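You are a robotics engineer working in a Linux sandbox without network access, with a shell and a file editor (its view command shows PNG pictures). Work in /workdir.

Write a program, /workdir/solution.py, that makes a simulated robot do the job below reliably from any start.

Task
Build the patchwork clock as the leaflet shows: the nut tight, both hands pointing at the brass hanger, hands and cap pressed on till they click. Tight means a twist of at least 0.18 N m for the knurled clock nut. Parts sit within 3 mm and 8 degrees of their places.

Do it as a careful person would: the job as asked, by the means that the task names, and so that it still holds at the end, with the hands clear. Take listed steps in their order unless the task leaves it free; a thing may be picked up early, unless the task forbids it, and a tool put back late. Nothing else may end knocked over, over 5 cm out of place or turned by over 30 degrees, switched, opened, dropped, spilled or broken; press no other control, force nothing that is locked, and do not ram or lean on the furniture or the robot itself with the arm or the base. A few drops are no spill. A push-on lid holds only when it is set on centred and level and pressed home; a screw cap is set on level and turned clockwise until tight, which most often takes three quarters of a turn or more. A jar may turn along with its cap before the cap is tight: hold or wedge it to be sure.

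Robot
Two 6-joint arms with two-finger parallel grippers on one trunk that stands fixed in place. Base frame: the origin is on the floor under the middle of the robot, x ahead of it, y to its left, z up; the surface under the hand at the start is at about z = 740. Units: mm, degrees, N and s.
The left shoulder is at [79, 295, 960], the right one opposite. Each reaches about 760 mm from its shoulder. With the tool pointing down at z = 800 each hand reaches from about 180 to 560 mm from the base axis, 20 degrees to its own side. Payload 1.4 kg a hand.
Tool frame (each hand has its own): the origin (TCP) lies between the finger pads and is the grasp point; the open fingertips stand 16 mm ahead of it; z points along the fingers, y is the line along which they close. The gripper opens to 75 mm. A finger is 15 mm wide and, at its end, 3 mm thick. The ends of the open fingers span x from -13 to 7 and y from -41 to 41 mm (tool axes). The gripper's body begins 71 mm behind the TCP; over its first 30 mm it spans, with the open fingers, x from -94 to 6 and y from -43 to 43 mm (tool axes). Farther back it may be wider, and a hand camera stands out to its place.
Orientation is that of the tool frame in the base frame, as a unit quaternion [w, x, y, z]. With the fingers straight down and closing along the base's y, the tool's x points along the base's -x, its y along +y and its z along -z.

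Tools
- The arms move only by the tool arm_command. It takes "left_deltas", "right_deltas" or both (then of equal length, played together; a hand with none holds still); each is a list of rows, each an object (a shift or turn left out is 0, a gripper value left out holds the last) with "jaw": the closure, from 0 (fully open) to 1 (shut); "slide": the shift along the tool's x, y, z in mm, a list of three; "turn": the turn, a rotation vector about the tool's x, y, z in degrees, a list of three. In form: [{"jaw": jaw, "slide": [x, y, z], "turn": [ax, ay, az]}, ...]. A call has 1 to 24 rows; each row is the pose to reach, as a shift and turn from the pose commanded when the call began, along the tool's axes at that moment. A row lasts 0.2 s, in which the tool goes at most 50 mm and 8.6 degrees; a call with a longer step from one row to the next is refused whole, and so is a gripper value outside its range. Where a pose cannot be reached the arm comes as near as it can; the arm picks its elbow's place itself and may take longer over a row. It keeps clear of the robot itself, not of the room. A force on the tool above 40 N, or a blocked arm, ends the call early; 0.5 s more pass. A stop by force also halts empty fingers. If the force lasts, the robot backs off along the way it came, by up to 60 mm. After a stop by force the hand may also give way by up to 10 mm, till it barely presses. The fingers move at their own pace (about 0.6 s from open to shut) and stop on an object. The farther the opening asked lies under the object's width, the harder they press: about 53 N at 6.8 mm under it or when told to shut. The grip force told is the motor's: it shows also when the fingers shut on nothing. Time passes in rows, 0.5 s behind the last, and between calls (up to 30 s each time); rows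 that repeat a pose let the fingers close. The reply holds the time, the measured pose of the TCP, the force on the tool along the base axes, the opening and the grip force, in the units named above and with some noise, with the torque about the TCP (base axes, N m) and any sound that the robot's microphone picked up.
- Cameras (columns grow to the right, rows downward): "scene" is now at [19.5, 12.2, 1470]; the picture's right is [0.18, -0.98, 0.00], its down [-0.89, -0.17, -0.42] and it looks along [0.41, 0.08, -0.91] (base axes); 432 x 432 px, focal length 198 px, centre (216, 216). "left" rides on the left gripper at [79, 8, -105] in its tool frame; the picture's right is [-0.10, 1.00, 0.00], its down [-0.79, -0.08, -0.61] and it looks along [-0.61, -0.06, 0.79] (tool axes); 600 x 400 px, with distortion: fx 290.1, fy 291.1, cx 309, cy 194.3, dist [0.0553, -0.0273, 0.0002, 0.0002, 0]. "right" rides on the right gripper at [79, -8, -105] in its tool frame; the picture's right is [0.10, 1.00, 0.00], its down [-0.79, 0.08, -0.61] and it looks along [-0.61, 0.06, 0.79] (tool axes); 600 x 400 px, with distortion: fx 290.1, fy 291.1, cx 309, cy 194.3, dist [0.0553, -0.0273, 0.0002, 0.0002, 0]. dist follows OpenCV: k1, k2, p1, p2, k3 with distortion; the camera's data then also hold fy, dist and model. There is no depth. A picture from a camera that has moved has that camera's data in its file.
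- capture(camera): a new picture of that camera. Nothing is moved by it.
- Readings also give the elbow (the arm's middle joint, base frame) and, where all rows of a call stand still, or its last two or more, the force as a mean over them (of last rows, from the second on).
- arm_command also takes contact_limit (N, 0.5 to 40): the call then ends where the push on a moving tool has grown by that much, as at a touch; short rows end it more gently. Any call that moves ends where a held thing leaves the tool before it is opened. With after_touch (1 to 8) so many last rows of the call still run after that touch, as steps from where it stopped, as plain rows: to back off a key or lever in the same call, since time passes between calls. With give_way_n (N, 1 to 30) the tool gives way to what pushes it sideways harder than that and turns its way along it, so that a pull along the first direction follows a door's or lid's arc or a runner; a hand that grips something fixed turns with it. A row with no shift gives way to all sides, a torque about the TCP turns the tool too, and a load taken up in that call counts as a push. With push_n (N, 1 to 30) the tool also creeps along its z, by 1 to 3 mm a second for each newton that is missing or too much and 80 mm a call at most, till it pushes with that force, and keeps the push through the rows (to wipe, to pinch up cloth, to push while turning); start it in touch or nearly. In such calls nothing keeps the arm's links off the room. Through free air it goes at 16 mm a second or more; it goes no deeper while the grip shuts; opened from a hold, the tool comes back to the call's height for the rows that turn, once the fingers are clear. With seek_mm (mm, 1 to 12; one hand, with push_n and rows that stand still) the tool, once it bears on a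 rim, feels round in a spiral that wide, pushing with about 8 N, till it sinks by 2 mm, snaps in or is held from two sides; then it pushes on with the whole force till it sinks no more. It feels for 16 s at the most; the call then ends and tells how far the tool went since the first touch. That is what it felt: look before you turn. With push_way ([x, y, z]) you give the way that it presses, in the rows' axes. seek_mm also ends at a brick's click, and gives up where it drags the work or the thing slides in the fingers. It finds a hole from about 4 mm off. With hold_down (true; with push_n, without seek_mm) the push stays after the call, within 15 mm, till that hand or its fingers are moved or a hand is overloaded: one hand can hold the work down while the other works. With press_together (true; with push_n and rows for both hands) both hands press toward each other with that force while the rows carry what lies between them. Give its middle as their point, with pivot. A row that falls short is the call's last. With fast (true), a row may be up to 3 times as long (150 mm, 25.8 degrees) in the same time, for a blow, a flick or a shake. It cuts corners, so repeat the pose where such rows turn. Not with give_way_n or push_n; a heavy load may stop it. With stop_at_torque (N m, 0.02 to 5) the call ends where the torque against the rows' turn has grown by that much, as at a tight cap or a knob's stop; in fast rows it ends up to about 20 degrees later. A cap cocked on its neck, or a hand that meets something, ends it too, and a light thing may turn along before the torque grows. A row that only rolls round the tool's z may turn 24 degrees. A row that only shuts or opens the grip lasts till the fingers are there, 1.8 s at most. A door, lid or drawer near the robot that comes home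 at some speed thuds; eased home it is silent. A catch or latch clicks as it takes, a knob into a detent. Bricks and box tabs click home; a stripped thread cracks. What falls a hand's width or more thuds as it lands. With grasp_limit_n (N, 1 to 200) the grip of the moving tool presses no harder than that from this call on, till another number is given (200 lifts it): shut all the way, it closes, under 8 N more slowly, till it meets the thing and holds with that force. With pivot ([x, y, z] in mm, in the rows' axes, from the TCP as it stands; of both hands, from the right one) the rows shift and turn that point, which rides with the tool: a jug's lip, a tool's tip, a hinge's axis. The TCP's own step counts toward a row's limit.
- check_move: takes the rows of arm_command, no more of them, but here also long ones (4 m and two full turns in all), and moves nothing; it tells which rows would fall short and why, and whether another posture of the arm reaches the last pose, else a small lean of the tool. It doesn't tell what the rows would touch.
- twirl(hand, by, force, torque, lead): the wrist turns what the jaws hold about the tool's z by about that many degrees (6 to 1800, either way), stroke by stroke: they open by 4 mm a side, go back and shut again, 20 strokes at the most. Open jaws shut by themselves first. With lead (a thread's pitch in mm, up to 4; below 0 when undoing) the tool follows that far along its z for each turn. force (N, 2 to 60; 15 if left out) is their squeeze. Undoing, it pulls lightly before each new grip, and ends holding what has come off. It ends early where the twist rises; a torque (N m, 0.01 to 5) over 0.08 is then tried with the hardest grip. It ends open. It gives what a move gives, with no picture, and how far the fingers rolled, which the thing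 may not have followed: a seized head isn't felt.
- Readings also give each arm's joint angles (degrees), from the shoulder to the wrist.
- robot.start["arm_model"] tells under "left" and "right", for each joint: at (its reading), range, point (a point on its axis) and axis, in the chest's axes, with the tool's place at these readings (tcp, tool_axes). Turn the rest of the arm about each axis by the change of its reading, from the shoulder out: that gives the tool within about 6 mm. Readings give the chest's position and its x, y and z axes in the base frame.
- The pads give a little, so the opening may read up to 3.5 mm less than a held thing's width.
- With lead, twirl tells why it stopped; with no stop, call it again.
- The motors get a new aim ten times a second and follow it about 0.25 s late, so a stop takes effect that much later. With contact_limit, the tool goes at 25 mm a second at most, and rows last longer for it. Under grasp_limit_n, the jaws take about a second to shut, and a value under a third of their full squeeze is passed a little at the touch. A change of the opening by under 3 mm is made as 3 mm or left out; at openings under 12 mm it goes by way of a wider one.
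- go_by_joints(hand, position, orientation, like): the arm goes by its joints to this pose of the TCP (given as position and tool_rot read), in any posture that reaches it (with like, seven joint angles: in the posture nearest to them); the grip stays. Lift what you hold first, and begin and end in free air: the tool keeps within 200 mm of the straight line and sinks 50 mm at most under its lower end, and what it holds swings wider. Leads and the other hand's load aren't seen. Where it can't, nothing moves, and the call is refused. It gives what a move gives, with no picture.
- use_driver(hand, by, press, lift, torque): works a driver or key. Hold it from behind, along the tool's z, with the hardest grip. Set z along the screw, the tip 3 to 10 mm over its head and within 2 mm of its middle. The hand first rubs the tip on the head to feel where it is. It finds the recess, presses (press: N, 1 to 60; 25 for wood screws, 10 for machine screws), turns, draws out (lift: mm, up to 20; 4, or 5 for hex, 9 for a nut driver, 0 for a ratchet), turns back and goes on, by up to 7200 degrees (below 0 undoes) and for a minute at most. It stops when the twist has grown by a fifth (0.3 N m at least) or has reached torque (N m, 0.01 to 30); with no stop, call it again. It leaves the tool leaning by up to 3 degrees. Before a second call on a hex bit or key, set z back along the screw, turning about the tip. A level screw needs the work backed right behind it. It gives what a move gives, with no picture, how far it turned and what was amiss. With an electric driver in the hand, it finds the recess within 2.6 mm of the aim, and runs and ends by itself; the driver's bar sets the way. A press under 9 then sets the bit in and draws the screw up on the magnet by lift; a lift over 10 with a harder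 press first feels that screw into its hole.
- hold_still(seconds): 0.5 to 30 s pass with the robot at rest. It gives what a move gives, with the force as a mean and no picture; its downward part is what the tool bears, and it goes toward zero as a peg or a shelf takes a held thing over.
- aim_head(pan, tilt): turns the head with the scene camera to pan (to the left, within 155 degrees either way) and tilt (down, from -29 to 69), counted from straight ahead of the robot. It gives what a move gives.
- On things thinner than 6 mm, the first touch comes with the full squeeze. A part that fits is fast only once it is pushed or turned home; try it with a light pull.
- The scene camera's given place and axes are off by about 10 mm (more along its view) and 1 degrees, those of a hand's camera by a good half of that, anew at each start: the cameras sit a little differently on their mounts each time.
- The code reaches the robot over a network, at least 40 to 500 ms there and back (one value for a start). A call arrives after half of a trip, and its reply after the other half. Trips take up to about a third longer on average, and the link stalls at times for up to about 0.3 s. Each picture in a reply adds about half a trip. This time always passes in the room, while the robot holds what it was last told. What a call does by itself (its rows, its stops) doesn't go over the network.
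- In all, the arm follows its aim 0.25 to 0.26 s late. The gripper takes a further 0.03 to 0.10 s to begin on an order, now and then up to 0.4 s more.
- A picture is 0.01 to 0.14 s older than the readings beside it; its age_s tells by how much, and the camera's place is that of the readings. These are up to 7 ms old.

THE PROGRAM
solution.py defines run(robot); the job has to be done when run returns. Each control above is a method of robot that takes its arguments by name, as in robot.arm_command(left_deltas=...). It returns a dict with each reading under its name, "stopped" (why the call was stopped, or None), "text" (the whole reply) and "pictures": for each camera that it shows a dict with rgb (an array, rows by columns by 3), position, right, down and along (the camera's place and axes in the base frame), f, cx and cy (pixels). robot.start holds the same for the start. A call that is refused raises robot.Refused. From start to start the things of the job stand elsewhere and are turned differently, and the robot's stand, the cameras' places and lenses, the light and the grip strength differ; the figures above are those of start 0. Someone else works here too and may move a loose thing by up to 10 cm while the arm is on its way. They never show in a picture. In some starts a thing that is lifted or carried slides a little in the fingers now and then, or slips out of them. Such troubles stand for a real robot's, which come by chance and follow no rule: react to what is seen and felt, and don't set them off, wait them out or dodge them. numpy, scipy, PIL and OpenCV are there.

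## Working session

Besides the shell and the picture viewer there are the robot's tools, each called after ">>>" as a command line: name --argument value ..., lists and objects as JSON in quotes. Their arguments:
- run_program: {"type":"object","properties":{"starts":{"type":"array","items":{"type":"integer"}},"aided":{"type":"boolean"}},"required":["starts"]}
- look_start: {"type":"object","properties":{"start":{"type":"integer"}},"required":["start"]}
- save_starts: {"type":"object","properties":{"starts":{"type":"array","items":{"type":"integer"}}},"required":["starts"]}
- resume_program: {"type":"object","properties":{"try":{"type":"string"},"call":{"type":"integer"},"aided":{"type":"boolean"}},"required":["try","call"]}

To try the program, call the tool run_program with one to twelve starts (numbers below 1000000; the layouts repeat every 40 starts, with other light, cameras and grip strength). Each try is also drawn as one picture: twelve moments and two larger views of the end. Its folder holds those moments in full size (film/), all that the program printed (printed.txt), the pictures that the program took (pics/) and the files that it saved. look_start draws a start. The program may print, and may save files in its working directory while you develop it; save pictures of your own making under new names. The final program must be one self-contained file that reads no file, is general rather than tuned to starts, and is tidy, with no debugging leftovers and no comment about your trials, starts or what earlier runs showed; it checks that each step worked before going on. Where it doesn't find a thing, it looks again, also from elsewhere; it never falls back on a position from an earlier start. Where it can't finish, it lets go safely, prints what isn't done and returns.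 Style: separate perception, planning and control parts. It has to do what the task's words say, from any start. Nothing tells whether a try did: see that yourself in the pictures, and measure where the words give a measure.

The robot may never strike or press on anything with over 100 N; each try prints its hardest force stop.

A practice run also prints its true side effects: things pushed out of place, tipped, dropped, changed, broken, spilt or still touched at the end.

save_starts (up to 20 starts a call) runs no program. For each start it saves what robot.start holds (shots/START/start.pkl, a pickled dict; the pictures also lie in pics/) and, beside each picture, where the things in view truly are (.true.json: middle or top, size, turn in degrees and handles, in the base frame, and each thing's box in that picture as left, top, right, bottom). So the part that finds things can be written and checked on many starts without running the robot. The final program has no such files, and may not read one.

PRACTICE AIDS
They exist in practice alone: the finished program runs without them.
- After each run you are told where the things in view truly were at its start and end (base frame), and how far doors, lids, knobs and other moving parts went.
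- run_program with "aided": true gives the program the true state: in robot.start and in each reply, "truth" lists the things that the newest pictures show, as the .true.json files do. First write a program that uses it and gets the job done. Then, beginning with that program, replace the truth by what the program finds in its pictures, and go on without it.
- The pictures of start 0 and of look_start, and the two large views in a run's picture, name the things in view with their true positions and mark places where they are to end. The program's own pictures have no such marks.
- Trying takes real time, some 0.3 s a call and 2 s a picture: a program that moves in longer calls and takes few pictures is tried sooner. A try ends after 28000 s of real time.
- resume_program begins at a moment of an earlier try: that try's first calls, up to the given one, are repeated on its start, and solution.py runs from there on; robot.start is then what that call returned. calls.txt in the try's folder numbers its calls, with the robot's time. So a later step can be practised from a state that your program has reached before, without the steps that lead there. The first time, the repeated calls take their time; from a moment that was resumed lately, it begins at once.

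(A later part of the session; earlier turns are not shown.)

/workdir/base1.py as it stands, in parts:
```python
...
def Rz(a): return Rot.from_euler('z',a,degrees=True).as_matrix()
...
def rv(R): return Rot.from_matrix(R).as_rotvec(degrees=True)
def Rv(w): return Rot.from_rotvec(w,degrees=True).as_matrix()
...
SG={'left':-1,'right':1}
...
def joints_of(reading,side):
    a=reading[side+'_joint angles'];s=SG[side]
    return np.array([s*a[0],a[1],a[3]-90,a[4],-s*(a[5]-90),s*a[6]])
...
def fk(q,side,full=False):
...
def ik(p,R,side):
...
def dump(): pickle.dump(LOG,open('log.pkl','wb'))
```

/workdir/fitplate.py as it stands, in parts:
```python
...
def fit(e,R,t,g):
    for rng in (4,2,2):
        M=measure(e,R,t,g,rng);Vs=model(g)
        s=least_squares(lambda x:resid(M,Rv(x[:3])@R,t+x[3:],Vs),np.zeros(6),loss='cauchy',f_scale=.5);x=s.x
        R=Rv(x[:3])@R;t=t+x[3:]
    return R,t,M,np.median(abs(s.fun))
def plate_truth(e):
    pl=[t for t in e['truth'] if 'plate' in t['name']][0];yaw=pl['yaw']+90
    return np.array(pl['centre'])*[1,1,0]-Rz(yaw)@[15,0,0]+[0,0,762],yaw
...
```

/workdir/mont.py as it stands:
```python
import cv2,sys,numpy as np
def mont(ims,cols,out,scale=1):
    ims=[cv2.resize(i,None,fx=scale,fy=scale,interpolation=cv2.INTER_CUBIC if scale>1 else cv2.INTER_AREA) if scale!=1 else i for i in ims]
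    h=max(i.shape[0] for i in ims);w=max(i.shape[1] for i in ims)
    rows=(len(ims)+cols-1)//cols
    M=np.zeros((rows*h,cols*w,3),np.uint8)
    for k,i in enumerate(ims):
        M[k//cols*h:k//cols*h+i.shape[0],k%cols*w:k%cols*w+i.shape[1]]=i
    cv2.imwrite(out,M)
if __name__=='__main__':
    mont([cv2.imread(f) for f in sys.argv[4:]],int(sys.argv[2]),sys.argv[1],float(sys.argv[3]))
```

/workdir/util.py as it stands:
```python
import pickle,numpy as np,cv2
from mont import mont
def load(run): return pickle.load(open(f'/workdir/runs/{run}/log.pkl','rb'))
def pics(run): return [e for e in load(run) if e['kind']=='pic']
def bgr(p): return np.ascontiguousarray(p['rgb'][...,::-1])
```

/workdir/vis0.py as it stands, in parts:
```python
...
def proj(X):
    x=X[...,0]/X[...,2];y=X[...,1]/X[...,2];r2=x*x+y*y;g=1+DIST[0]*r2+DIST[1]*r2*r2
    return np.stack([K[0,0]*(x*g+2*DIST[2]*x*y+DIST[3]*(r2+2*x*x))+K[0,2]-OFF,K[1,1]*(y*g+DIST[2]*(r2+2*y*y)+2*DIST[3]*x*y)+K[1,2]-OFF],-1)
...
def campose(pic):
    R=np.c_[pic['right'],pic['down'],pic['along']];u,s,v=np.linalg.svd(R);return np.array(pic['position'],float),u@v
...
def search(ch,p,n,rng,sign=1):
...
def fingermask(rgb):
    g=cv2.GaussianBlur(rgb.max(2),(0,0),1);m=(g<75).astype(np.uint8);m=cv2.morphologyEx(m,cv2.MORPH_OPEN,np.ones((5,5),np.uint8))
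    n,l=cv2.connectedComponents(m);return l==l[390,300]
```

View /workdir/tmp/m.png

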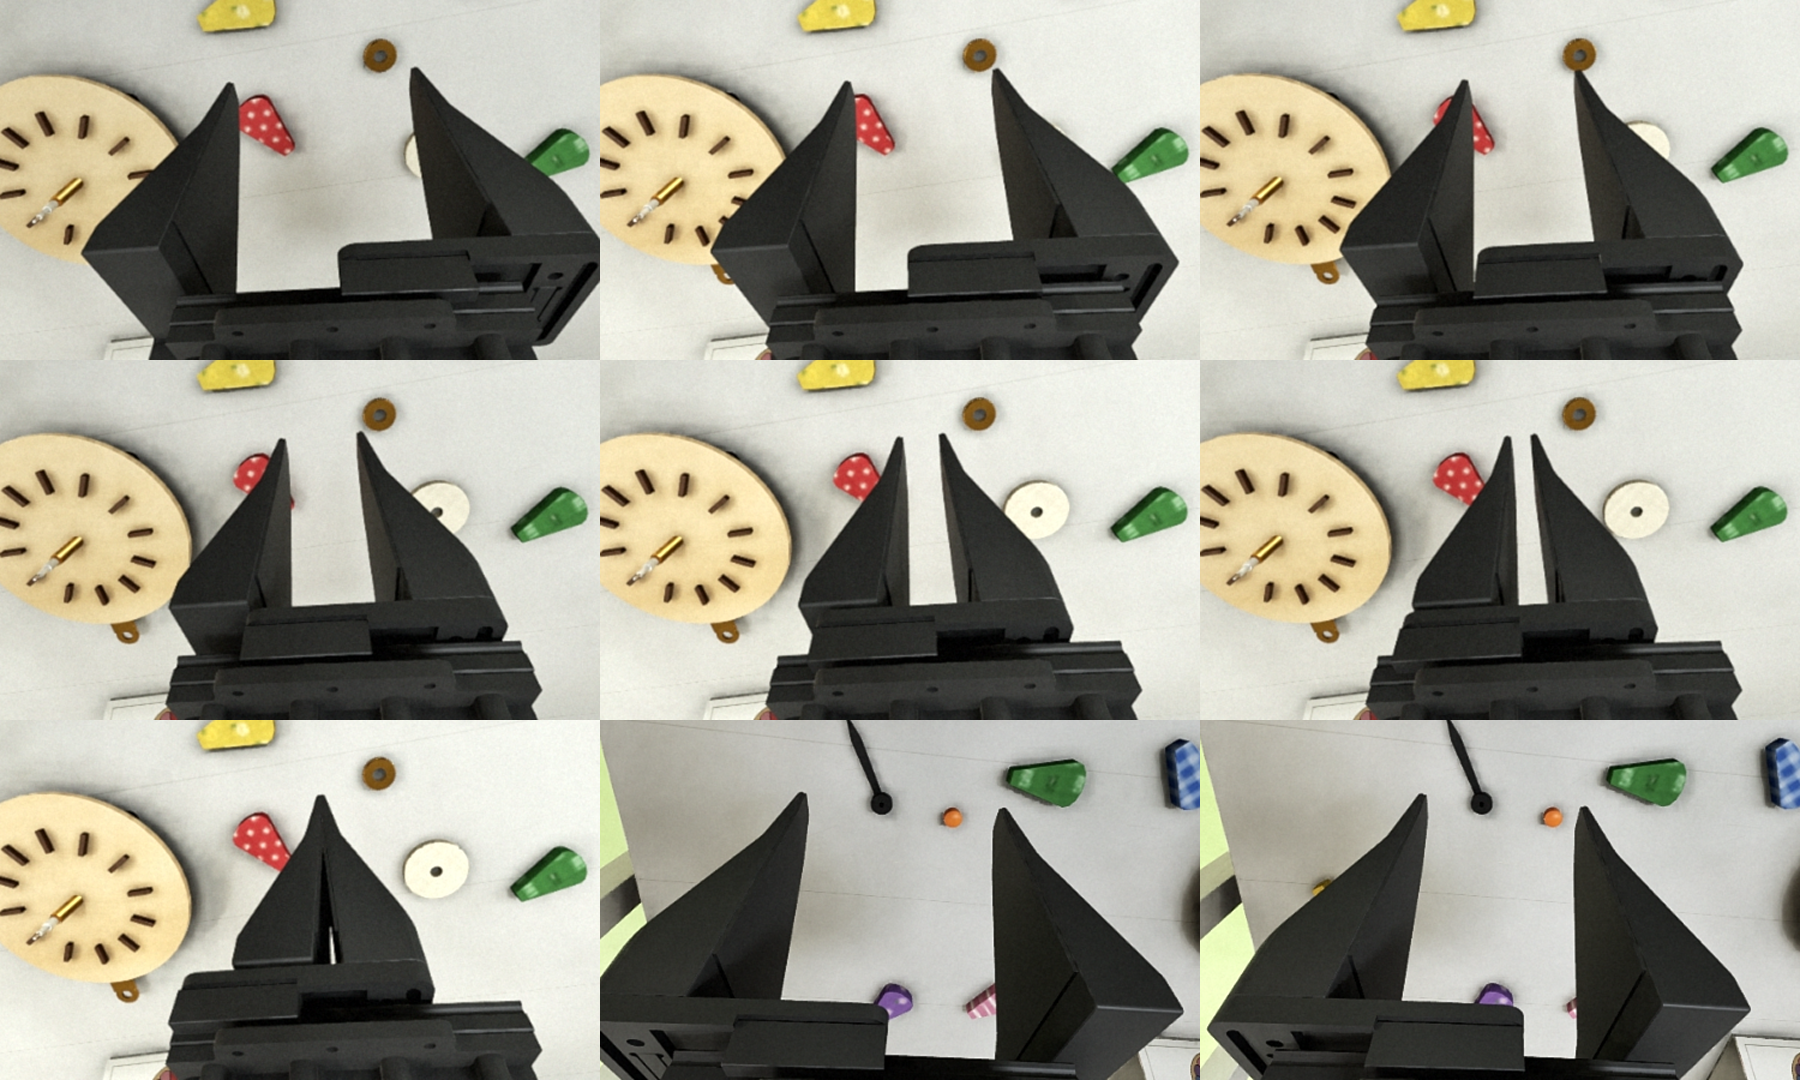

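```bash
cd /workdir; python3 -c "
from util import *
from base1 import *
P=pics('007_start7')[16:47]
mont([bgr(e['pic'])[20:200,200:420] for e in P[:28]],7,'tmp/m.png',1.3)
"
```

```text
(no output)
```

View /workdir/tmp/m.png

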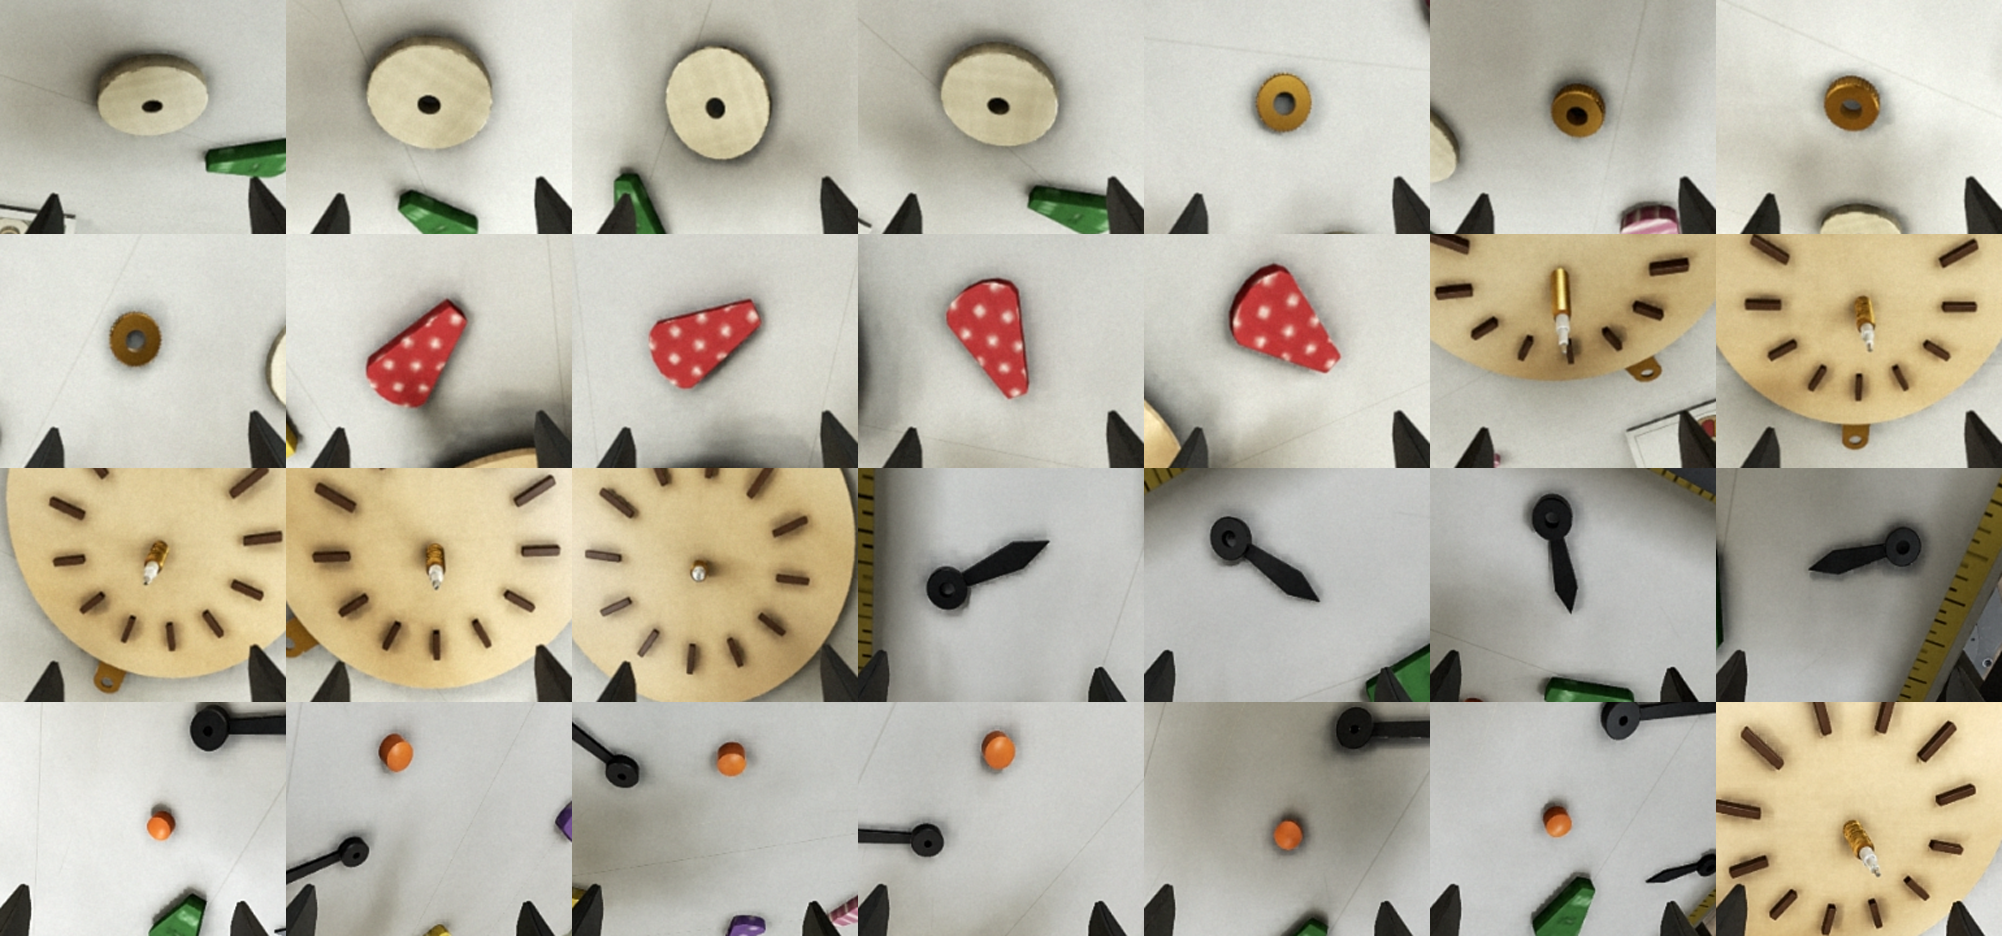

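```bash
cd /workdir; cat > cal0.py <<'E'
from fitplate import *
import fitplate
G=np.array([47.5,67,4,5.35,94,7.5])
def mount(side):
    s=-SG[side];R=np.array([[-0.0971*s,0.9953,0],[-.7869,-.0767*s,-.6124],[-.6095,-.0595*s,.7906]]).T
    u,_,v=np.linalg.svd(R);return np.array([79.3,7.6*s,-105.]),u@v
def qof(e):
    mp,mR=mount(e['side']);pc,Rc=campose(e['pic']);Rt=Rc@mR.T;return ik(pc-Rt@mp,Rt,e['side'])
def cam(x,q,side):
    mp,mR=mount(side);p,Rt=fk(q+x[:6],side);return p+Rt@(mp+x[6:9]),Rt@mR@Rv(x[9:12])
def initial2(e,c,yaw,x):
    pc,Rc=cam(x,qof(e),e['side']);rgb=e['pic']['rgb'].astype(float)
    R=Rc.T@Rz(yaw);t=Rc.T@(c-pc)
    tan=((rgb[...,0]-rgb[...,2]>25)&(rgb[...,0]>110)&(rgb[...,1]>.7*rgb[...,0])).astype(np.uint8)
    n,l,st,_=cv2.connectedComponentsWithStats(tan)
    if n<2: return None
    k=1+st[1:,4].argmax()
    if st[k,4]<5000: return None
    cs,_=cv2.findContours((l==k).astype(np.uint8),cv2.RETR_EXTERNAL,cv2.CHAIN_APPROX_NONE);F=np.zeros_like(tan);cv2.drawContours(F,cs,-1,1,-1)
    n,l,st,ce=cv2.connectedComponentsWithStats(((rgb[...,0]<110)&(F>0)).astype(np.uint8));B=ce[1:][st[1:,4]>20]
    M=np.array([[57.2*np.cos(a),57.2*np.sin(a),2.7] for a in np.radians(np.arange(12)*30)]);uv=proj(M@R.T+t)
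    best=None
    for b in B:
        for u in uv:
            if np.linalg.norm(b-u)>60: continue
            D=np.linalg.norm(uv[:,None]+(b-u)-B[None],axis=2);sc=np.minimum(D.min(1),8).sum()
            if best is None or sc<best[0]: best=(sc,D)
    if best is None: return None
    D=best[1];ok=D.min(1)<9
    if ok.sum()<7: return None
    f=lambda x:np.r_[(proj(M[ok]@(Rv(x[:3])@R).T+t+x[3:])-B[D.argmin(1)[ok]]).ravel(),x[:3]/20]
    x=least_squares(f,np.zeros(6),loss='soft_l1').x
    return Rv(x[:3])@R,t+x[3:]
if __name__=='__main__':
    E=pics('004_start7')[:24]+[e for e in pics('007_start7') if e['tag'] in('shaft','plate')]
    c,yaw=plate_truth(E[0]);V=[]
    for e in E:
        r=initial2(e,c,yaw,np.zeros(12))
        if r: V.append([e,*fit(e,*r,G)])
    def f(x):
        out=[]
        for e,R,t,M,err in V:
            pc,Rc=cam(x[:12] if e['side']=='left' else x[12:24],qof(e),e['side'])
            out.append(np.r_[Rc.T@(c+[0,0,x[24]]-pc)-t,rv(Rc.T@Rz(yaw)@R.T)*3])
        return np.r_[np.ravel(out),x[:24]*.1]
    s=least_squares(f,np.zeros(25),loss='soft_l1');print(len(V),s.x,s.fun[:-24].reshape(-1,6).std(0))
    pickle.dump((s.x,V),open('tmp/cal7.pkl','wb'))
E
python3 cal0.py; cat > an4.py <<'E'
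from cal0 import *
x,V=pickle.load(open('tmp/cal7.pkl','rb'))
def rect(e,o,ex,ey,w,h,s):
    pc,Rc=cam(x[:12] if e['side']=='left' else x[12:24],qof(e),e['side'])
    return rect2(e,pc,Rc,o,ex,ey,w,h,s)
def rect2(e,pc,Rc,o,ex,ey,w,h,s):
    a,b=np.meshgrid((np.arange(w*s)+.5)/s-w/2,h/2-(np.arange(h*s)+.5)/s)
    u=proj((np.array(o)+a[...,None]*ex+b[...,None]*ey-pc)@Rc).astype(np.float32)
    im=cv2.remap(bgr(e['pic']),u[...,0],u[...,1],cv2.INTER_CUBIC)
    for k in np.arange(-50,51,5):
        for m in np.arange(-50,51,5): cv2.circle(im,(int((k+w/2)*s),int((h/2-m)*s)),2 if (k==0 or m==0) else 1,(255,255,0),-1)
    return im
if __name__=='__main__':
    P=pics('007_start7');ims=[]
    def top(tag,c,yaw,idx):
        for e in [[e for e in P if e['tag']==tag][i] for i in idx]: ims.append(rect(e,c,Rz(yaw)[:,0],Rz(yaw)[:,1],50,90,6))
    top('petal',[364,242,752],121,[1,2]);top('nut',[319,345,748],0,[0]);top('med',[413,385,748],0,[2]);top('hour',[230,-236,747],-57,[0,1]);top('min',[311,-327,747],115,[1,3])
    for e,R,t,M,err in [V[i] for i in (11,22,24,8)]:
        pc=-R.T@t;d=np.cross([0,0,1],pc);d/=np.linalg.norm(d)
        ims.append(rect2(e,pc,R.T,[0,0,25],d,np.array([0,0,1]),50,90,6))
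    mont(ims,6,'tmp/m.png')
E
python3 an4.py
```

```text
37 [-1.3  -0.25  0.61 -1.36  2.48  0.45  4.56 -0.37 -7.84  0.1  -1.02  1.51  1.06 -0.54  1.66 -2.65 -1.31  0.69 -0.68  0.71  3.44 -0.2   0.57 -0.51  0.85] [0.78 0.72 0.64 0.75 0.57 0.72]
```

View /workdir/tmp/m.png

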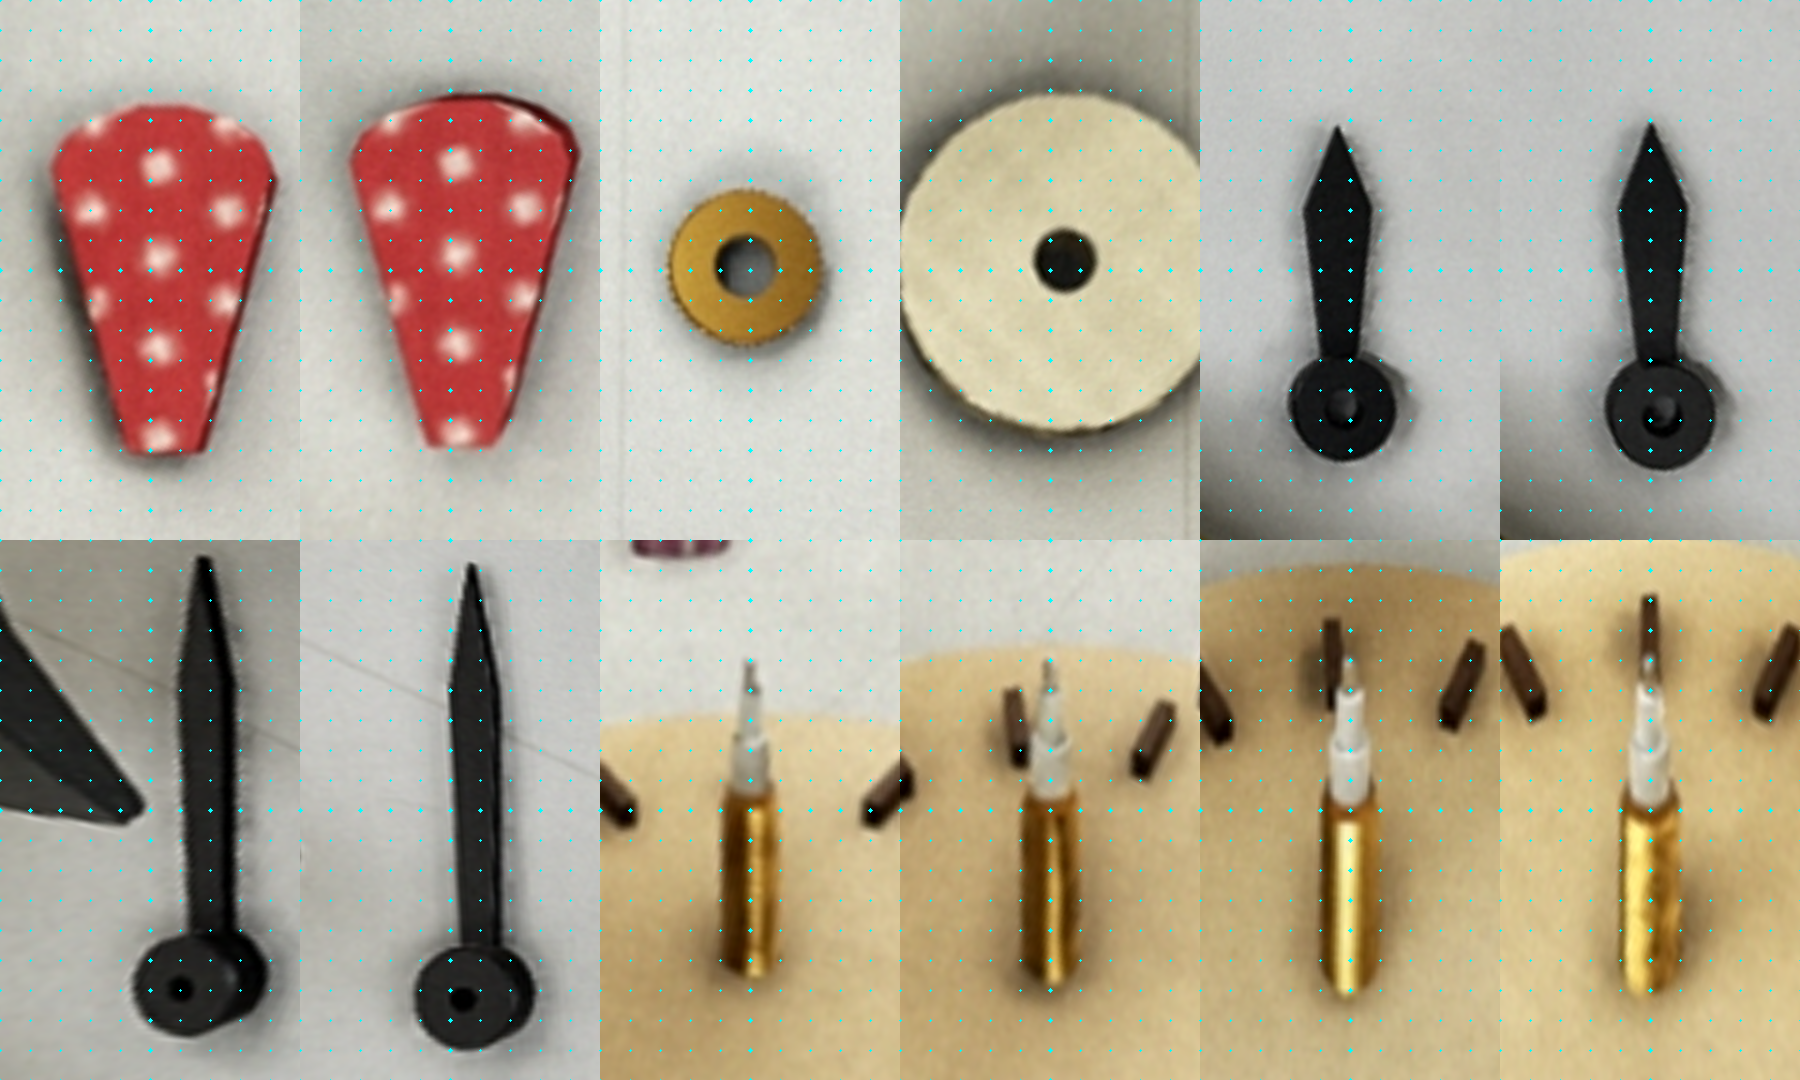

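```bash
cd /workdir; cat > fing0.py <<'E'
from cal0 import *
from skimage_stub import *
E
cat > fing0.py <<'E'
from cal0 import *
x7,_=pickle.load(open('tmp/cal7.pkl','rb'))
def contours(rgb,rows=70):
    """subpixel outline of both fingers from the tip down"""
    g=rgb.astype(np.float32).mean(2);m=fingermask(rgb).astype(np.uint8)
    cs,_=cv2.findContours(m,cv2.RETR_EXTERNAL,cv2.CHAIN_APPROX_NONE);c=max(cs,key=len)[:,0].astype(float)
    from scipy.ndimage import gaussian_filter1d
    c=gaussian_filter1d(c,1.2,axis=0,mode='wrap');d=np.roll(c,-1,0)-np.roll(c,1,0);d/=np.linalg.norm(d,axis=1)[:,None]+1e-9;n=np.c_[-d[:,1],d[:,0]]
    dd,gm=search(g,c,n,3,1);p=c+n*dd[:,None];ok=(gm>20)&(p[:,1]<p[:,1].min()+rows)
    return p[ok]
if __name__=='__main__':
    P=pics('007_start7');ims=[]
    for side,E in (('left',P[:6]),('right',P[8:14])):
        x=x7[:12] if side=='left' else x7[12:24];mp,mR=mount(side);mp=mp+x[6:9];mR=mR@Rv(x[9:12])
        obs=[]
        for e in E:
            p=contours(e['pic']['rgb']);w=e['reply'][side+'_grip_width']
            mid=p[:,0].mean()
            top=p[p[:,1]<p[:,1].min()+25];mid=(top[:,0].min()+top[:,0].max())/2
            for s,sel in ((-1,top[:,0]<mid),(1,top[:,0]>mid)):
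                t=top[sel];tt=t[t[:,1]<t[:,1].min()+1.0];obs.append((s,w,np.array([tt[:,0].mean(),t[:,1].min()])))
        def f(v):
            return np.ravel([proj((Rz(v[4])@[v[0]+44,s*(w/2+v[3]),v[2]]+[-44,v[1],0]-mp)@mR)-u for s,w,u in obs])
        r=least_squares(f,[0,0,16,1,0]);print(side,r.x,r.fun.std())
        for e in (E[0],E[4]):
            im=cv2.resize(bgr(e['pic'])[140:250,200:420],None,fx=4,fy=4,interpolation=cv2.INTER_CUBIC)
            ims.append((255*(im/255.)**.55).astype(np.uint8))
    mont(ims,2,'tmp/m.png')
E
python3 fing0.py
```

```text
left [ 4.03  0.14 16.48  2.86  2.22] 1.0148709497076709
right [22.88 -4.01 -0.28 -3.64 -3.44] 23.933106907433935
```

View /workdir/tmp/m.png

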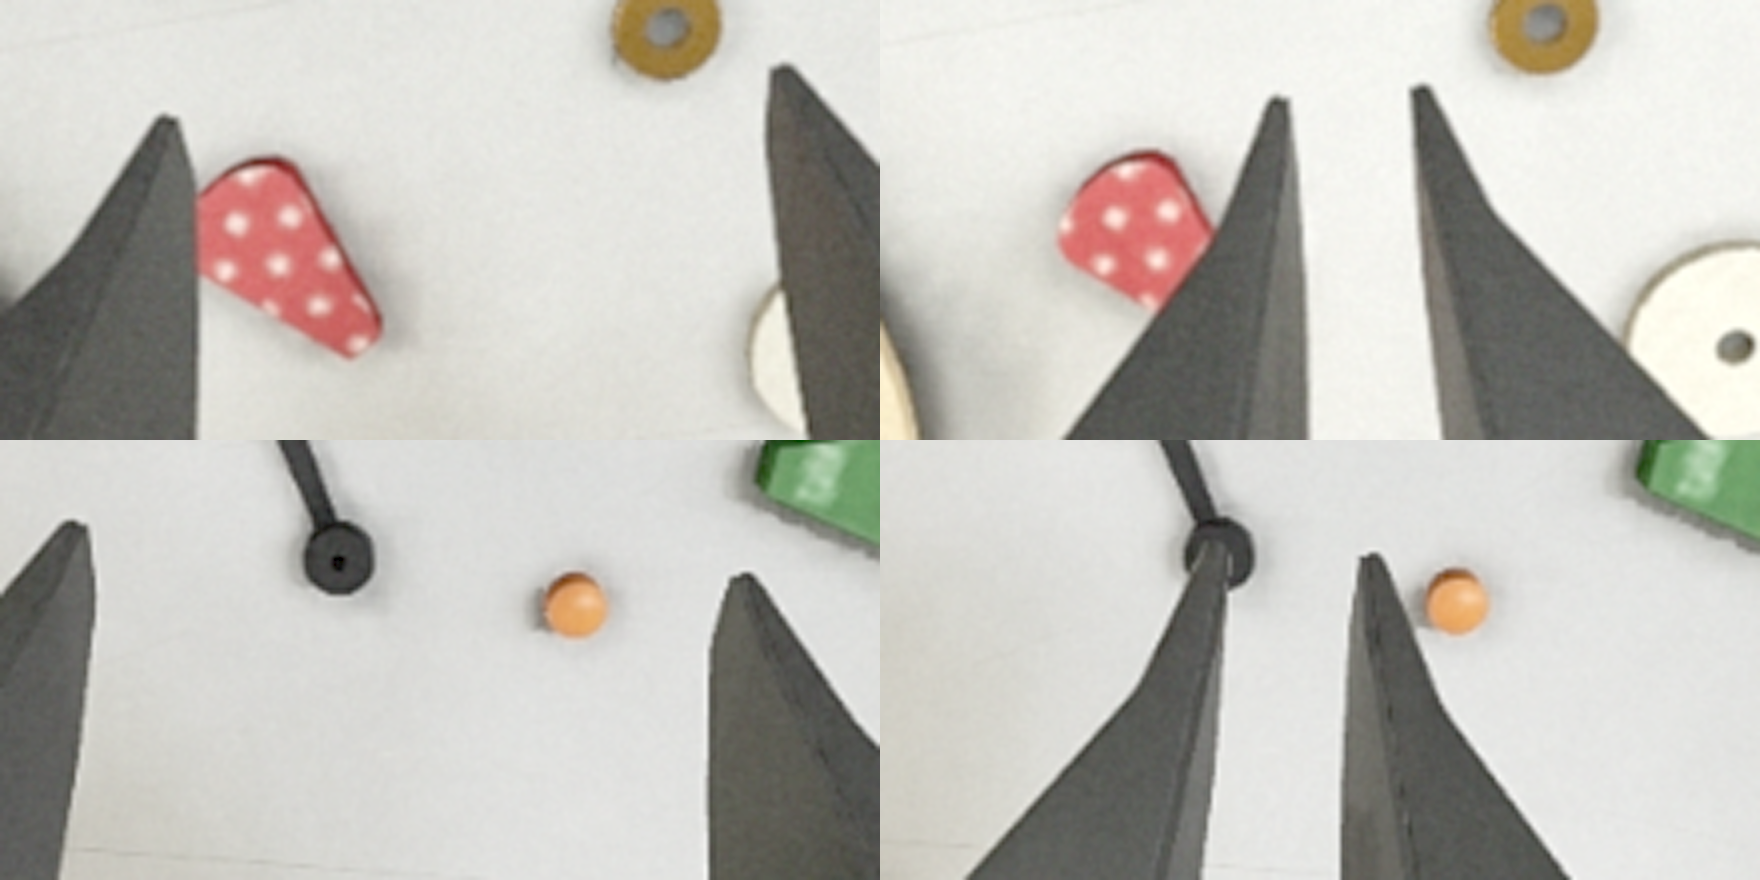

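```bash
cd /workdir; cat > an5.py <<'E'
from util import *
from base1 import *
for run in ['007_start7','004_start1']:
  for side in ['left','right']:
    X=[];Y=[]
    for e in load(run):
        if e['kind']!='move' or e['side']!=side: continue
        r=e['reply'];q=joints_of(r,side);qc=ik(e['p'],e['R'],side)
        if abs(qc-q).max()>4: continue
        p,R,P,A=fk(q,side,True);F=np.array(r[side+'_wrist_force']);T=np.array(r[side+'_ft_torque'])
        Y.append([A[j]@(np.cross(p-P[j],F)/1000+T) for j in range(6)]);X.append(np.radians(qc-q))
    if len(X)<10: continue
    X=np.array(X);Y=np.array(Y)
    c=[np.polyfit(X[:,j],Y[:,j],1) for j in range(6)]
    print(run,side,len(X),np.array(c).T.ravel(),np.array([np.std(Y[:,j]-np.polyval(c[j],X[:,j])) for j in range(6)]),np.degrees(abs(X)).mean(0))
E
python3 an5.py
```

```text
007_start7 left 129 [-33.24 -28.66 -54.71   7.79  -6.92  -2.06  -0.02   0.06  -0.5   -0.08  -0.01  -0.  ] [0.23 0.54 0.61 0.55 0.16 0.1 ] [0.27 0.89 0.81 1.03 0.69 0.83]
007_start7 right 32 [-23.13   7.91  -9.6   -1.91   2.7   -1.63  -0.04   0.09   0.64   0.29  -0.04  -0.02] [0.19 0.34 0.89 0.58 0.11 0.09] [0.21 1.18 1.15 1.49 0.55 0.96]
004_start1 left 24 [ -35.89   24.35 -113.46   73.7     0.25   -5.1     0.1     0.32    0.17    0.41    0.03   -0.02] [0.41 0.71 0.53 0.87 0.14 0.18] [0.31 1.01 0.98 0.83 0.81 0.76]
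```

```bash
cd /workdir; mkdir -p src; cat > src/a_geometry.py <<'E'
import cv2
import numpy as np
from scipy.ndimage import map_coordinates
from scipy.optimize import least_squares

# ======================================================================== geometry

UP = np.array([0.0, 0.0, 1.0])
TOOL_DOWN = np.diag([-1.0, 1.0, -1.0])


def rot_x(deg):
    c, s = np.cos(np.radians(deg)), np.sin(np.radians(deg))
    return np.array([[1, 0, 0], [0, c, -s], [0, s, c]])


def rot_y(deg):
    c, s = np.cos(np.radians(deg)), np.sin(np.radians(deg))
    return np.array([[c, 0, s], [0, 1, 0], [-s, 0, c]])


def rot_z(deg):
    c, s = np.cos(np.radians(deg)), np.sin(np.radians(deg))
    return np.array([[c, -s, 0], [s, c, 0], [0, 0, 1]])


def from_rotvec(deg):
    return cv2.Rodrigues(np.radians(np.asarray(deg, float)))[0]


def to_rotvec(R):
    axis = np.array([R[2, 1] - R[1, 2], R[0, 2] - R[2, 0], R[1, 0] - R[0, 1]]) / 2
    sine, cosine = np.linalg.norm(axis), (np.trace(R) - 1) / 2
    if sine < 1e-4 and cosine < 0:
        return np.degrees(cv2.Rodrigues(R)[0].ravel())
    return axis * np.degrees(np.arctan2(sine, cosine)) / max(sine, 1e-12)


def from_quaternion(quat):
    w, *v = np.asarray(quat, float) / np.linalg.norm(quat)
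    K = np.array([[0, -v[2], v[1]], [v[2], 0, -v[0]], [-v[1], v[0], 0]])
    return np.eye(3) + 2 * w * K + 2 * K @ K


def to_quaternion(R):
    turn = np.radians(to_rotvec(R))
    angle = np.linalg.norm(turn)
    return [float(np.cos(angle / 2)), *map(float, turn * np.sin(angle / 2) / max(angle, 1e-12))]


def nearest_rotation(M):
    u, _, v = np.linalg.svd(M)
    return u @ v


def wrap(deg):
    return (deg + 180.0) % 360.0 - 180.0


def bearing(v):
    return float(np.degrees(np.arctan2(v[1], v[0])))


def flat_distance(a, b):
    return float(np.hypot(a[0] - b[0], a[1] - b[1]))


class Pose:
    """A rigid frame: origin p (mm) and axes R (columns) in its parent frame."""

    def __init__(self, p=(0, 0, 0), R=None):
        self.p = np.array(p, float)
        self.R = np.eye(3) if R is None else R

    def __matmul__(self, other):
        return Pose(self.p + self.R @ other.p, self.R @ other.R)

    def __call__(self, points):
        return np.asarray(points, float) @ self.R.T + self.p

    def inverse(self):
        return Pose(-self.R.T @ self.p, self.R.T)

    def shifted(self, offset):
        return Pose(self.p + offset, self.R)

    def raised(self, height):
        return self.shifted(UP * height)

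    def nudged(self, step):
        """Shifted by step[:3] and turned about its own origin by step[3:], in the parent's axes."""
        return Pose(self.p + step[:3], from_rotvec(step[3:]) @ self.R)

    def step_to(self, other):
        return np.r_[other.p - self.p, to_rotvec(other.R @ self.R.T)]

    @property
    def yaw(self):
        return bearing(self.R[:, 0])

    @property
    def tilt(self):
        return float(np.degrees(np.arccos(np.clip(self.R[2, 2], -1, 1))))


def level_pose(p, yaw):
    return Pose(p, rot_z(yaw))


class Kinematics:
    """Closed-form kinematics of one arm. Joints: base, shoulder, elbow, wrist pitch, wrist yaw, roll."""

    SHOULDER_OUT = 20.0
    UPPER_ARM = 264.0
    FOREARM = np.array([245.0, 0.0, 60.0])
    WRIST = 74.0
    HAND = np.array([166.3, 0.0, -44.0])
    FLANGE_TO_TOOL = np.array([[0.0, 0, 1], [0, 1, 0], [-1, 0, 0]])

    def __init__(self, side):
        self.sign = 1 if side == "right" else -1
        self.base = np.array([60.0, -300.0 * self.sign, 960.0])
        self.low = np.array([-148.0, -88, -88, -88, -88, -118])
        self.high = np.array([148.0, 118, 85, 88, 88, 118])

    def joints_from_reading(self, angles):
        s = self.sign
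        return np.array([s * angles[0], angles[1], angles[3] - 90, angles[4], s * (90 - angles[5]), s * angles[6]])

    def reading_from_joints(self, q):
        s = self.sign
        return [float(v) for v in (s * q[0], q[1], 0, q[2] + 90, q[3], 90 - s * q[4], s * q[5])]

    def chain(self, q):
        """The tool's pose, and a point and the direction of each joint's axis."""
        R1 = rot_z(q[0])
        R2 = R1 @ rot_y(q[1])
        R3 = R2 @ rot_y(q[2])
        R4 = R3 @ rot_y(q[3])
        R5 = R4 @ rot_z(q[4])
        R6 = R5 @ rot_x(q[5])
        shoulder = self.base + R1[:, 0] * self.SHOULDER_OUT
        elbow = shoulder + R2[:, 2] * self.UPPER_ARM
        pitch = elbow + R3 @ self.FOREARM
        wrist = pitch + R4[:, 0] * self.WRIST
        points = np.array([self.base, shoulder, elbow, pitch, wrist, wrist])
        axes = np.array([UP, R1[:, 1], R1[:, 1], R1[:, 1], R4[:, 2], R5[:, 0]])
        return Pose(wrist + R6 @ self.HAND, R6 @ self.FLANGE_TO_TOOL), points, axes

    def forward(self, q):
        return self.chain(q)[0]

    def jacobian(self, q, point=None):
        """Shift of a point on the tool (mm) and turn of the tool (degrees) for each degree of each joint."""
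        tool, points, axes = self.chain(q)
        point = tool.p if point is None else point
        return np.vstack([np.cross(axes, point - points).T * np.pi / 180, axes.T])

    def inverse(self, tool):
        flange = tool.R @ self.FLANGE_TO_TOOL.T
        wrist = tool.p - flange @ self.HAND - self.base
        q1 = bearing(wrist)
        M = rot_z(-q1) @ flange
        pitch = np.arctan2(-M[2, 0], M[0, 0])
        x = np.hypot(wrist[0], wrist[1]) - self.SHOULDER_OUT - self.WRIST * np.cos(pitch)
        z = wrist[2] + self.WRIST * np.sin(pitch)
        span, a, b = np.hypot(x, z), self.UPPER_ARM, np.linalg.norm(self.FOREARM)
        if not 60 < span < a + b - 1:
            return None
        q2 = np.arctan2(x, z) - np.arccos((a * a + span * span - b * b) / (2 * a * span))
        q3 = np.pi - np.arccos((a * a + b * b - span * span) / (2 * a * b)) - np.arctan2(*self.FOREARM[::2])
        q5, q6 = np.arcsin(np.clip(M[1, 0], -1, 1)), np.arctan2(-M[1, 2], M[1, 1])
        return np.r_[q1, np.degrees([q2, q3, pitch - q2 - q3, q5, q6])]

    def margin(self, q):
        """Degrees left to the nearest joint end; very negative where there is no solution."""
        return -999.0 if q is None else float(min((q - self.low).min(), (self.high - q).min()))

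E
cat > ctl0.py <<'E'
import pickle
np.set_printoptions(precision=2,suppress=True,linewidth=200)
LOG=[]
def dump(): pickle.dump(LOG,open('log.pkl','wb'))
class Arm:
    def __init__(s,robot,side,offs):
        s.robot=robot;s.side=side;s.kin=Kinematics(side);s.offs=np.array(offs,float);s.jaw=0.
        s.read(robot.start);s.cmd=s.q.copy();s.way=np.zeros(6)
        b=np.array([.4,1.15,.75,.72,.7,.62]);s.lag={1:b.copy(),-1:-b}
    def read(s,r):
        s.reply=r;k=s.kin;q=k.joints_from_reading(r[s.side+'_joint angles'])
        e=k.forward(q).step_to(Pose(r[s.side+'_position'],from_quaternion(r[s.side+'_tool_rot'])))
        w=np.r_[[1/.1]*3,[1/.05]*3]
        s.q=q+np.linalg.lstsq(np.vstack([k.jacobian(q)*w[:,None],np.eye(6)/.04]),np.r_[e*w,np.zeros(6)],rcond=None)[0]
        s.force=np.array(r[s.side+'_wrist_force']);s.torque=np.array(r[s.side+'_ft_torque']);s.width=r[s.side+'_grip_width']
    def tool(s): return s.kin.forward(s.q+s.offs)
    def solve(s,T):
        q=s.kin.inverse(T);return None if q is None else q-s.offs
    def log(s,tag=''):
        LOG.append(dict(kind='move',tag=tag,side=s.side,cmd=s.cmd.copy(),q=s.q.copy(),reply={k:v for k,v in s.reply.items() if k!='pictures'}))
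    def sync(s,q):
        T=s.kin.forward(q)
        s.read(s.robot.go_by_joints(hand=s.side,position=list(map(float,T.p)),orientation=to_quaternion(T.R),like=s.kin.reading_from_joints(q)));s.cmd=q.copy();s.log('sync')
    def play(s,qs,jaw=None,tag='',**kw):
        k=s.kin;seq=[];a=s.cmd
        for b in qs:
            assert k.margin(b)>0,b
            e=k.forward(a).step_to(k.forward(b));n=int(max(np.linalg.norm(e[:3])/40,np.linalg.norm(e[3:])/7.5,abs(b-a).max()/10))+1
            seq+=[a+(b-a)*(i+1)/n for i in range(n)];a=b
        while seq:
            inv=k.forward(s.cmd).inverse();rows=[]
            for q in seq[:24]:
                D=inv@k.forward(q);rows.append(dict(slide=list(map(float,D.p)),turn=list(map(float,to_rotvec(D.R)))))
                if jaw is not None: rows[-1]['jaw']=float(jaw)
            s.read(s.robot.arm_command(**{s.side+'_deltas':rows},**kw));s.cmd=seq[:24][-1];seq=seq[24:];s.log(tag)
            extra=[l for l in s.reply['text'].split('\n') if not l.startswith(('left_','right_','chest','head pan','clock:','left joints allow','right joints allow','truth'))]
            if extra: print('  !',s.reply['clock'],extra)
            if s.reply['stopped']: print('STOP',s.reply['stopped']);return False
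        return True
    def follow(s,qs,hold=1,extra=0,**kw):
        out=[];a=s.q.copy();c=s.cmd.copy();q0=s.q.copy()
        for b in qs:
            mv=abs(b-a)>.08;s.way=np.where(mv,np.sign(b-a),s.way);a=np.where(mv,b,a)
            c=np.where(mv,b+np.where(s.way>0,s.lag[1],s.lag[-1])+extra,c);out.append(c)
        ok=s.play(out+[c]*hold,**kw)
        if hold and not np.any(extra):
            for w in (1,-1):
                m=(s.way==w)&((s.q-q0)*w>.15);s.lag[w][m]+=.4*np.clip((s.cmd-s.q-s.lag[w])[m],-.6,.6)
        return ok
    def goto(s,T,**kw): return s.follow([s.solve(T)],**kw)
    def line(s,T,step=15,**kw):
        A=s.tool();e=A.step_to(T);n=int(max(np.linalg.norm(e[:3])/step,np.linalg.norm(e[3:])/6))+1
        return s.follow([s.solve(A.nudged(e*(i+1)/n)) for i in range(n)],**kw)
    def settle(s,T,pt=(0,0,16),tol=.4,ztol=1.2,tries=6):
        P=T(pt)
        for it in range(tries):
            A=s.tool();e=np.r_[P-A(pt),to_rotvec(T.R@A.R.T)]
            print('   settle',e)
            if np.hypot(*e[:2])<tol and abs(e[2])<ztol and np.linalg.norm(e[3:])<1.5: return True
            J=s.kin.jacobian(s.q+s.offs,A(pt))
            use=[3,4,5] if abs(e[2])<ztol and np.linalg.norm(e[3:])<1. else [1,3,4,5] if np.linalg.norm(e[3:])<1. else list(range(6))
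            w=np.array([10,10,.3 if len(use)==3 else 5,1,1,1.]);d=np.zeros(6);d[use]=np.linalg.lstsq(J[:,use]*w[:,None],e*w,rcond=None)[0]
            mv=abs(d)>.04;way=np.sign(d);c=np.where(way==s.way,s.cmd+d,s.q+d+np.where(way>0,s.lag[1],s.lag[-1])*.9)
            s.way=np.where(mv,way,s.way);s.play([np.where(mv,c,s.cmd)]*3)
        return False
    def grip(s,width,n=4,**kw): s.play([s.cmd]*n,jaw=1-width/75,**kw)
    def cap(s,tag=''):
        r=s.robot.capture(camera=s.side);pic=r['pictures'][s.side]
        LOG.append(dict(kind='pic',side=s.side,tag=tag,pic=pic,truth=r.get('truth'),q=s.q.copy(),way=s.way.copy(),cmd=s.cmd.copy(),reply={k:v for k,v in s.reply.items() if k!='pictures'}))
        return pic
def run(robot):
    try: run_(robot)
    finally: dump()
E
cat > probe.py <<'E'
def run_(robot):
    L=Arm(robot,'left',[-1.3,-.25,.61,-1.36,2.48,2.67]);R=Arm(robot,'right',[1.06,-.54,1.66,-2.65,-1.31,.69])
    R.sync(R.solve(Pose([280,-400,930],TOOL_DOWN)));print(R.reply['text'],R.cmd-R.q)
    L.sync(L.solve(Pose([480,270,900],TOOL_DOWN)));print(L.cmd-L.q)
    L.grip(0)
    T=Pose([480,270,760],TOOL_DOWN);L.line(T.raised(10));L.settle(T)
    c0=L.cmd.copy()
    J=L.kin.jacobian(L.q,L.tool()([0,0,16]))
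    K=np.array([80,80,80,10,10,10.])
    for F in [1,2,3,4,5,6,8,10,12,15,18,15,10,5,0]:
        d=J[:3].T@[0,0,-F]*(180/np.pi)**2/1000/K
        L.play([c0+d]*4,tag='press');print(F,L.tool()([0,0,16]),L.force,L.torque,L.cmd-L.q)
    L.line(T.raised(50));L.grip(75)
    L.cap('x')
    # red petal
    P=level_pose([364,242,740],121)
    G=min([P@Pose([0,0,19],rot_z(a)@TOOL_DOWN) for a in (0,180)],key=lambda G:abs(L.solve(G)[5]))
    L.goto(G.raised(50));L.line(G.raised(18),step=10);L.settle(G.raised(16));L.cap('pre');L.line(G,step=5);print(L.tool().step_to(G));L.settle(G);L.cap('at')
    L.grip(0,8,grasp_limit_n=15);print(L.width,L.reply['left_gripper_force']);L.cap('grip');L.line(G.raised(60));L.cap('held')
    # show
    S=Pose([380,20,980],rot_z(-70)@rot_y(-70)@TOOL_DOWN);L.goto(G.raised(120));L.goto(S,hold=2)
    rng=np.random.default_rng(1)
    for want in ([0.3,-1,-.4],[0,-1,-.1],[1,-.6,0],[.3,-.6,.8]):
        want=np.array(want)/np.linalg.norm(want);c=S([0,0,10]);best=None
        for i in range(3000):
            Rr=rot_z(rng.uniform(0,160))@rot_y(-rng.uniform(0,110))@rot_z(rng.uniform(-110,110))@TOOL_DOWN
            d=Rr@[-.15,0,.99];T=Pose(c-d*195-Rr@[79,0,-105],Rr)
            if R.kin.margin(R.solve(T))<4 or T.p[2]<880 or T.p[1]>-50: continue
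            sc=-d@want
            if best is None or sc>best[0]: best=(sc,T,d)
        print(best[0],best[1].p)
        R.goto(Pose([280,-250,960],TOOL_DOWN));R.goto(best[1],hold=2);R.cap('show')
E
cat src/a_geometry.py ctl0.py probe.py > solution.py
```

```text
(no output)
```

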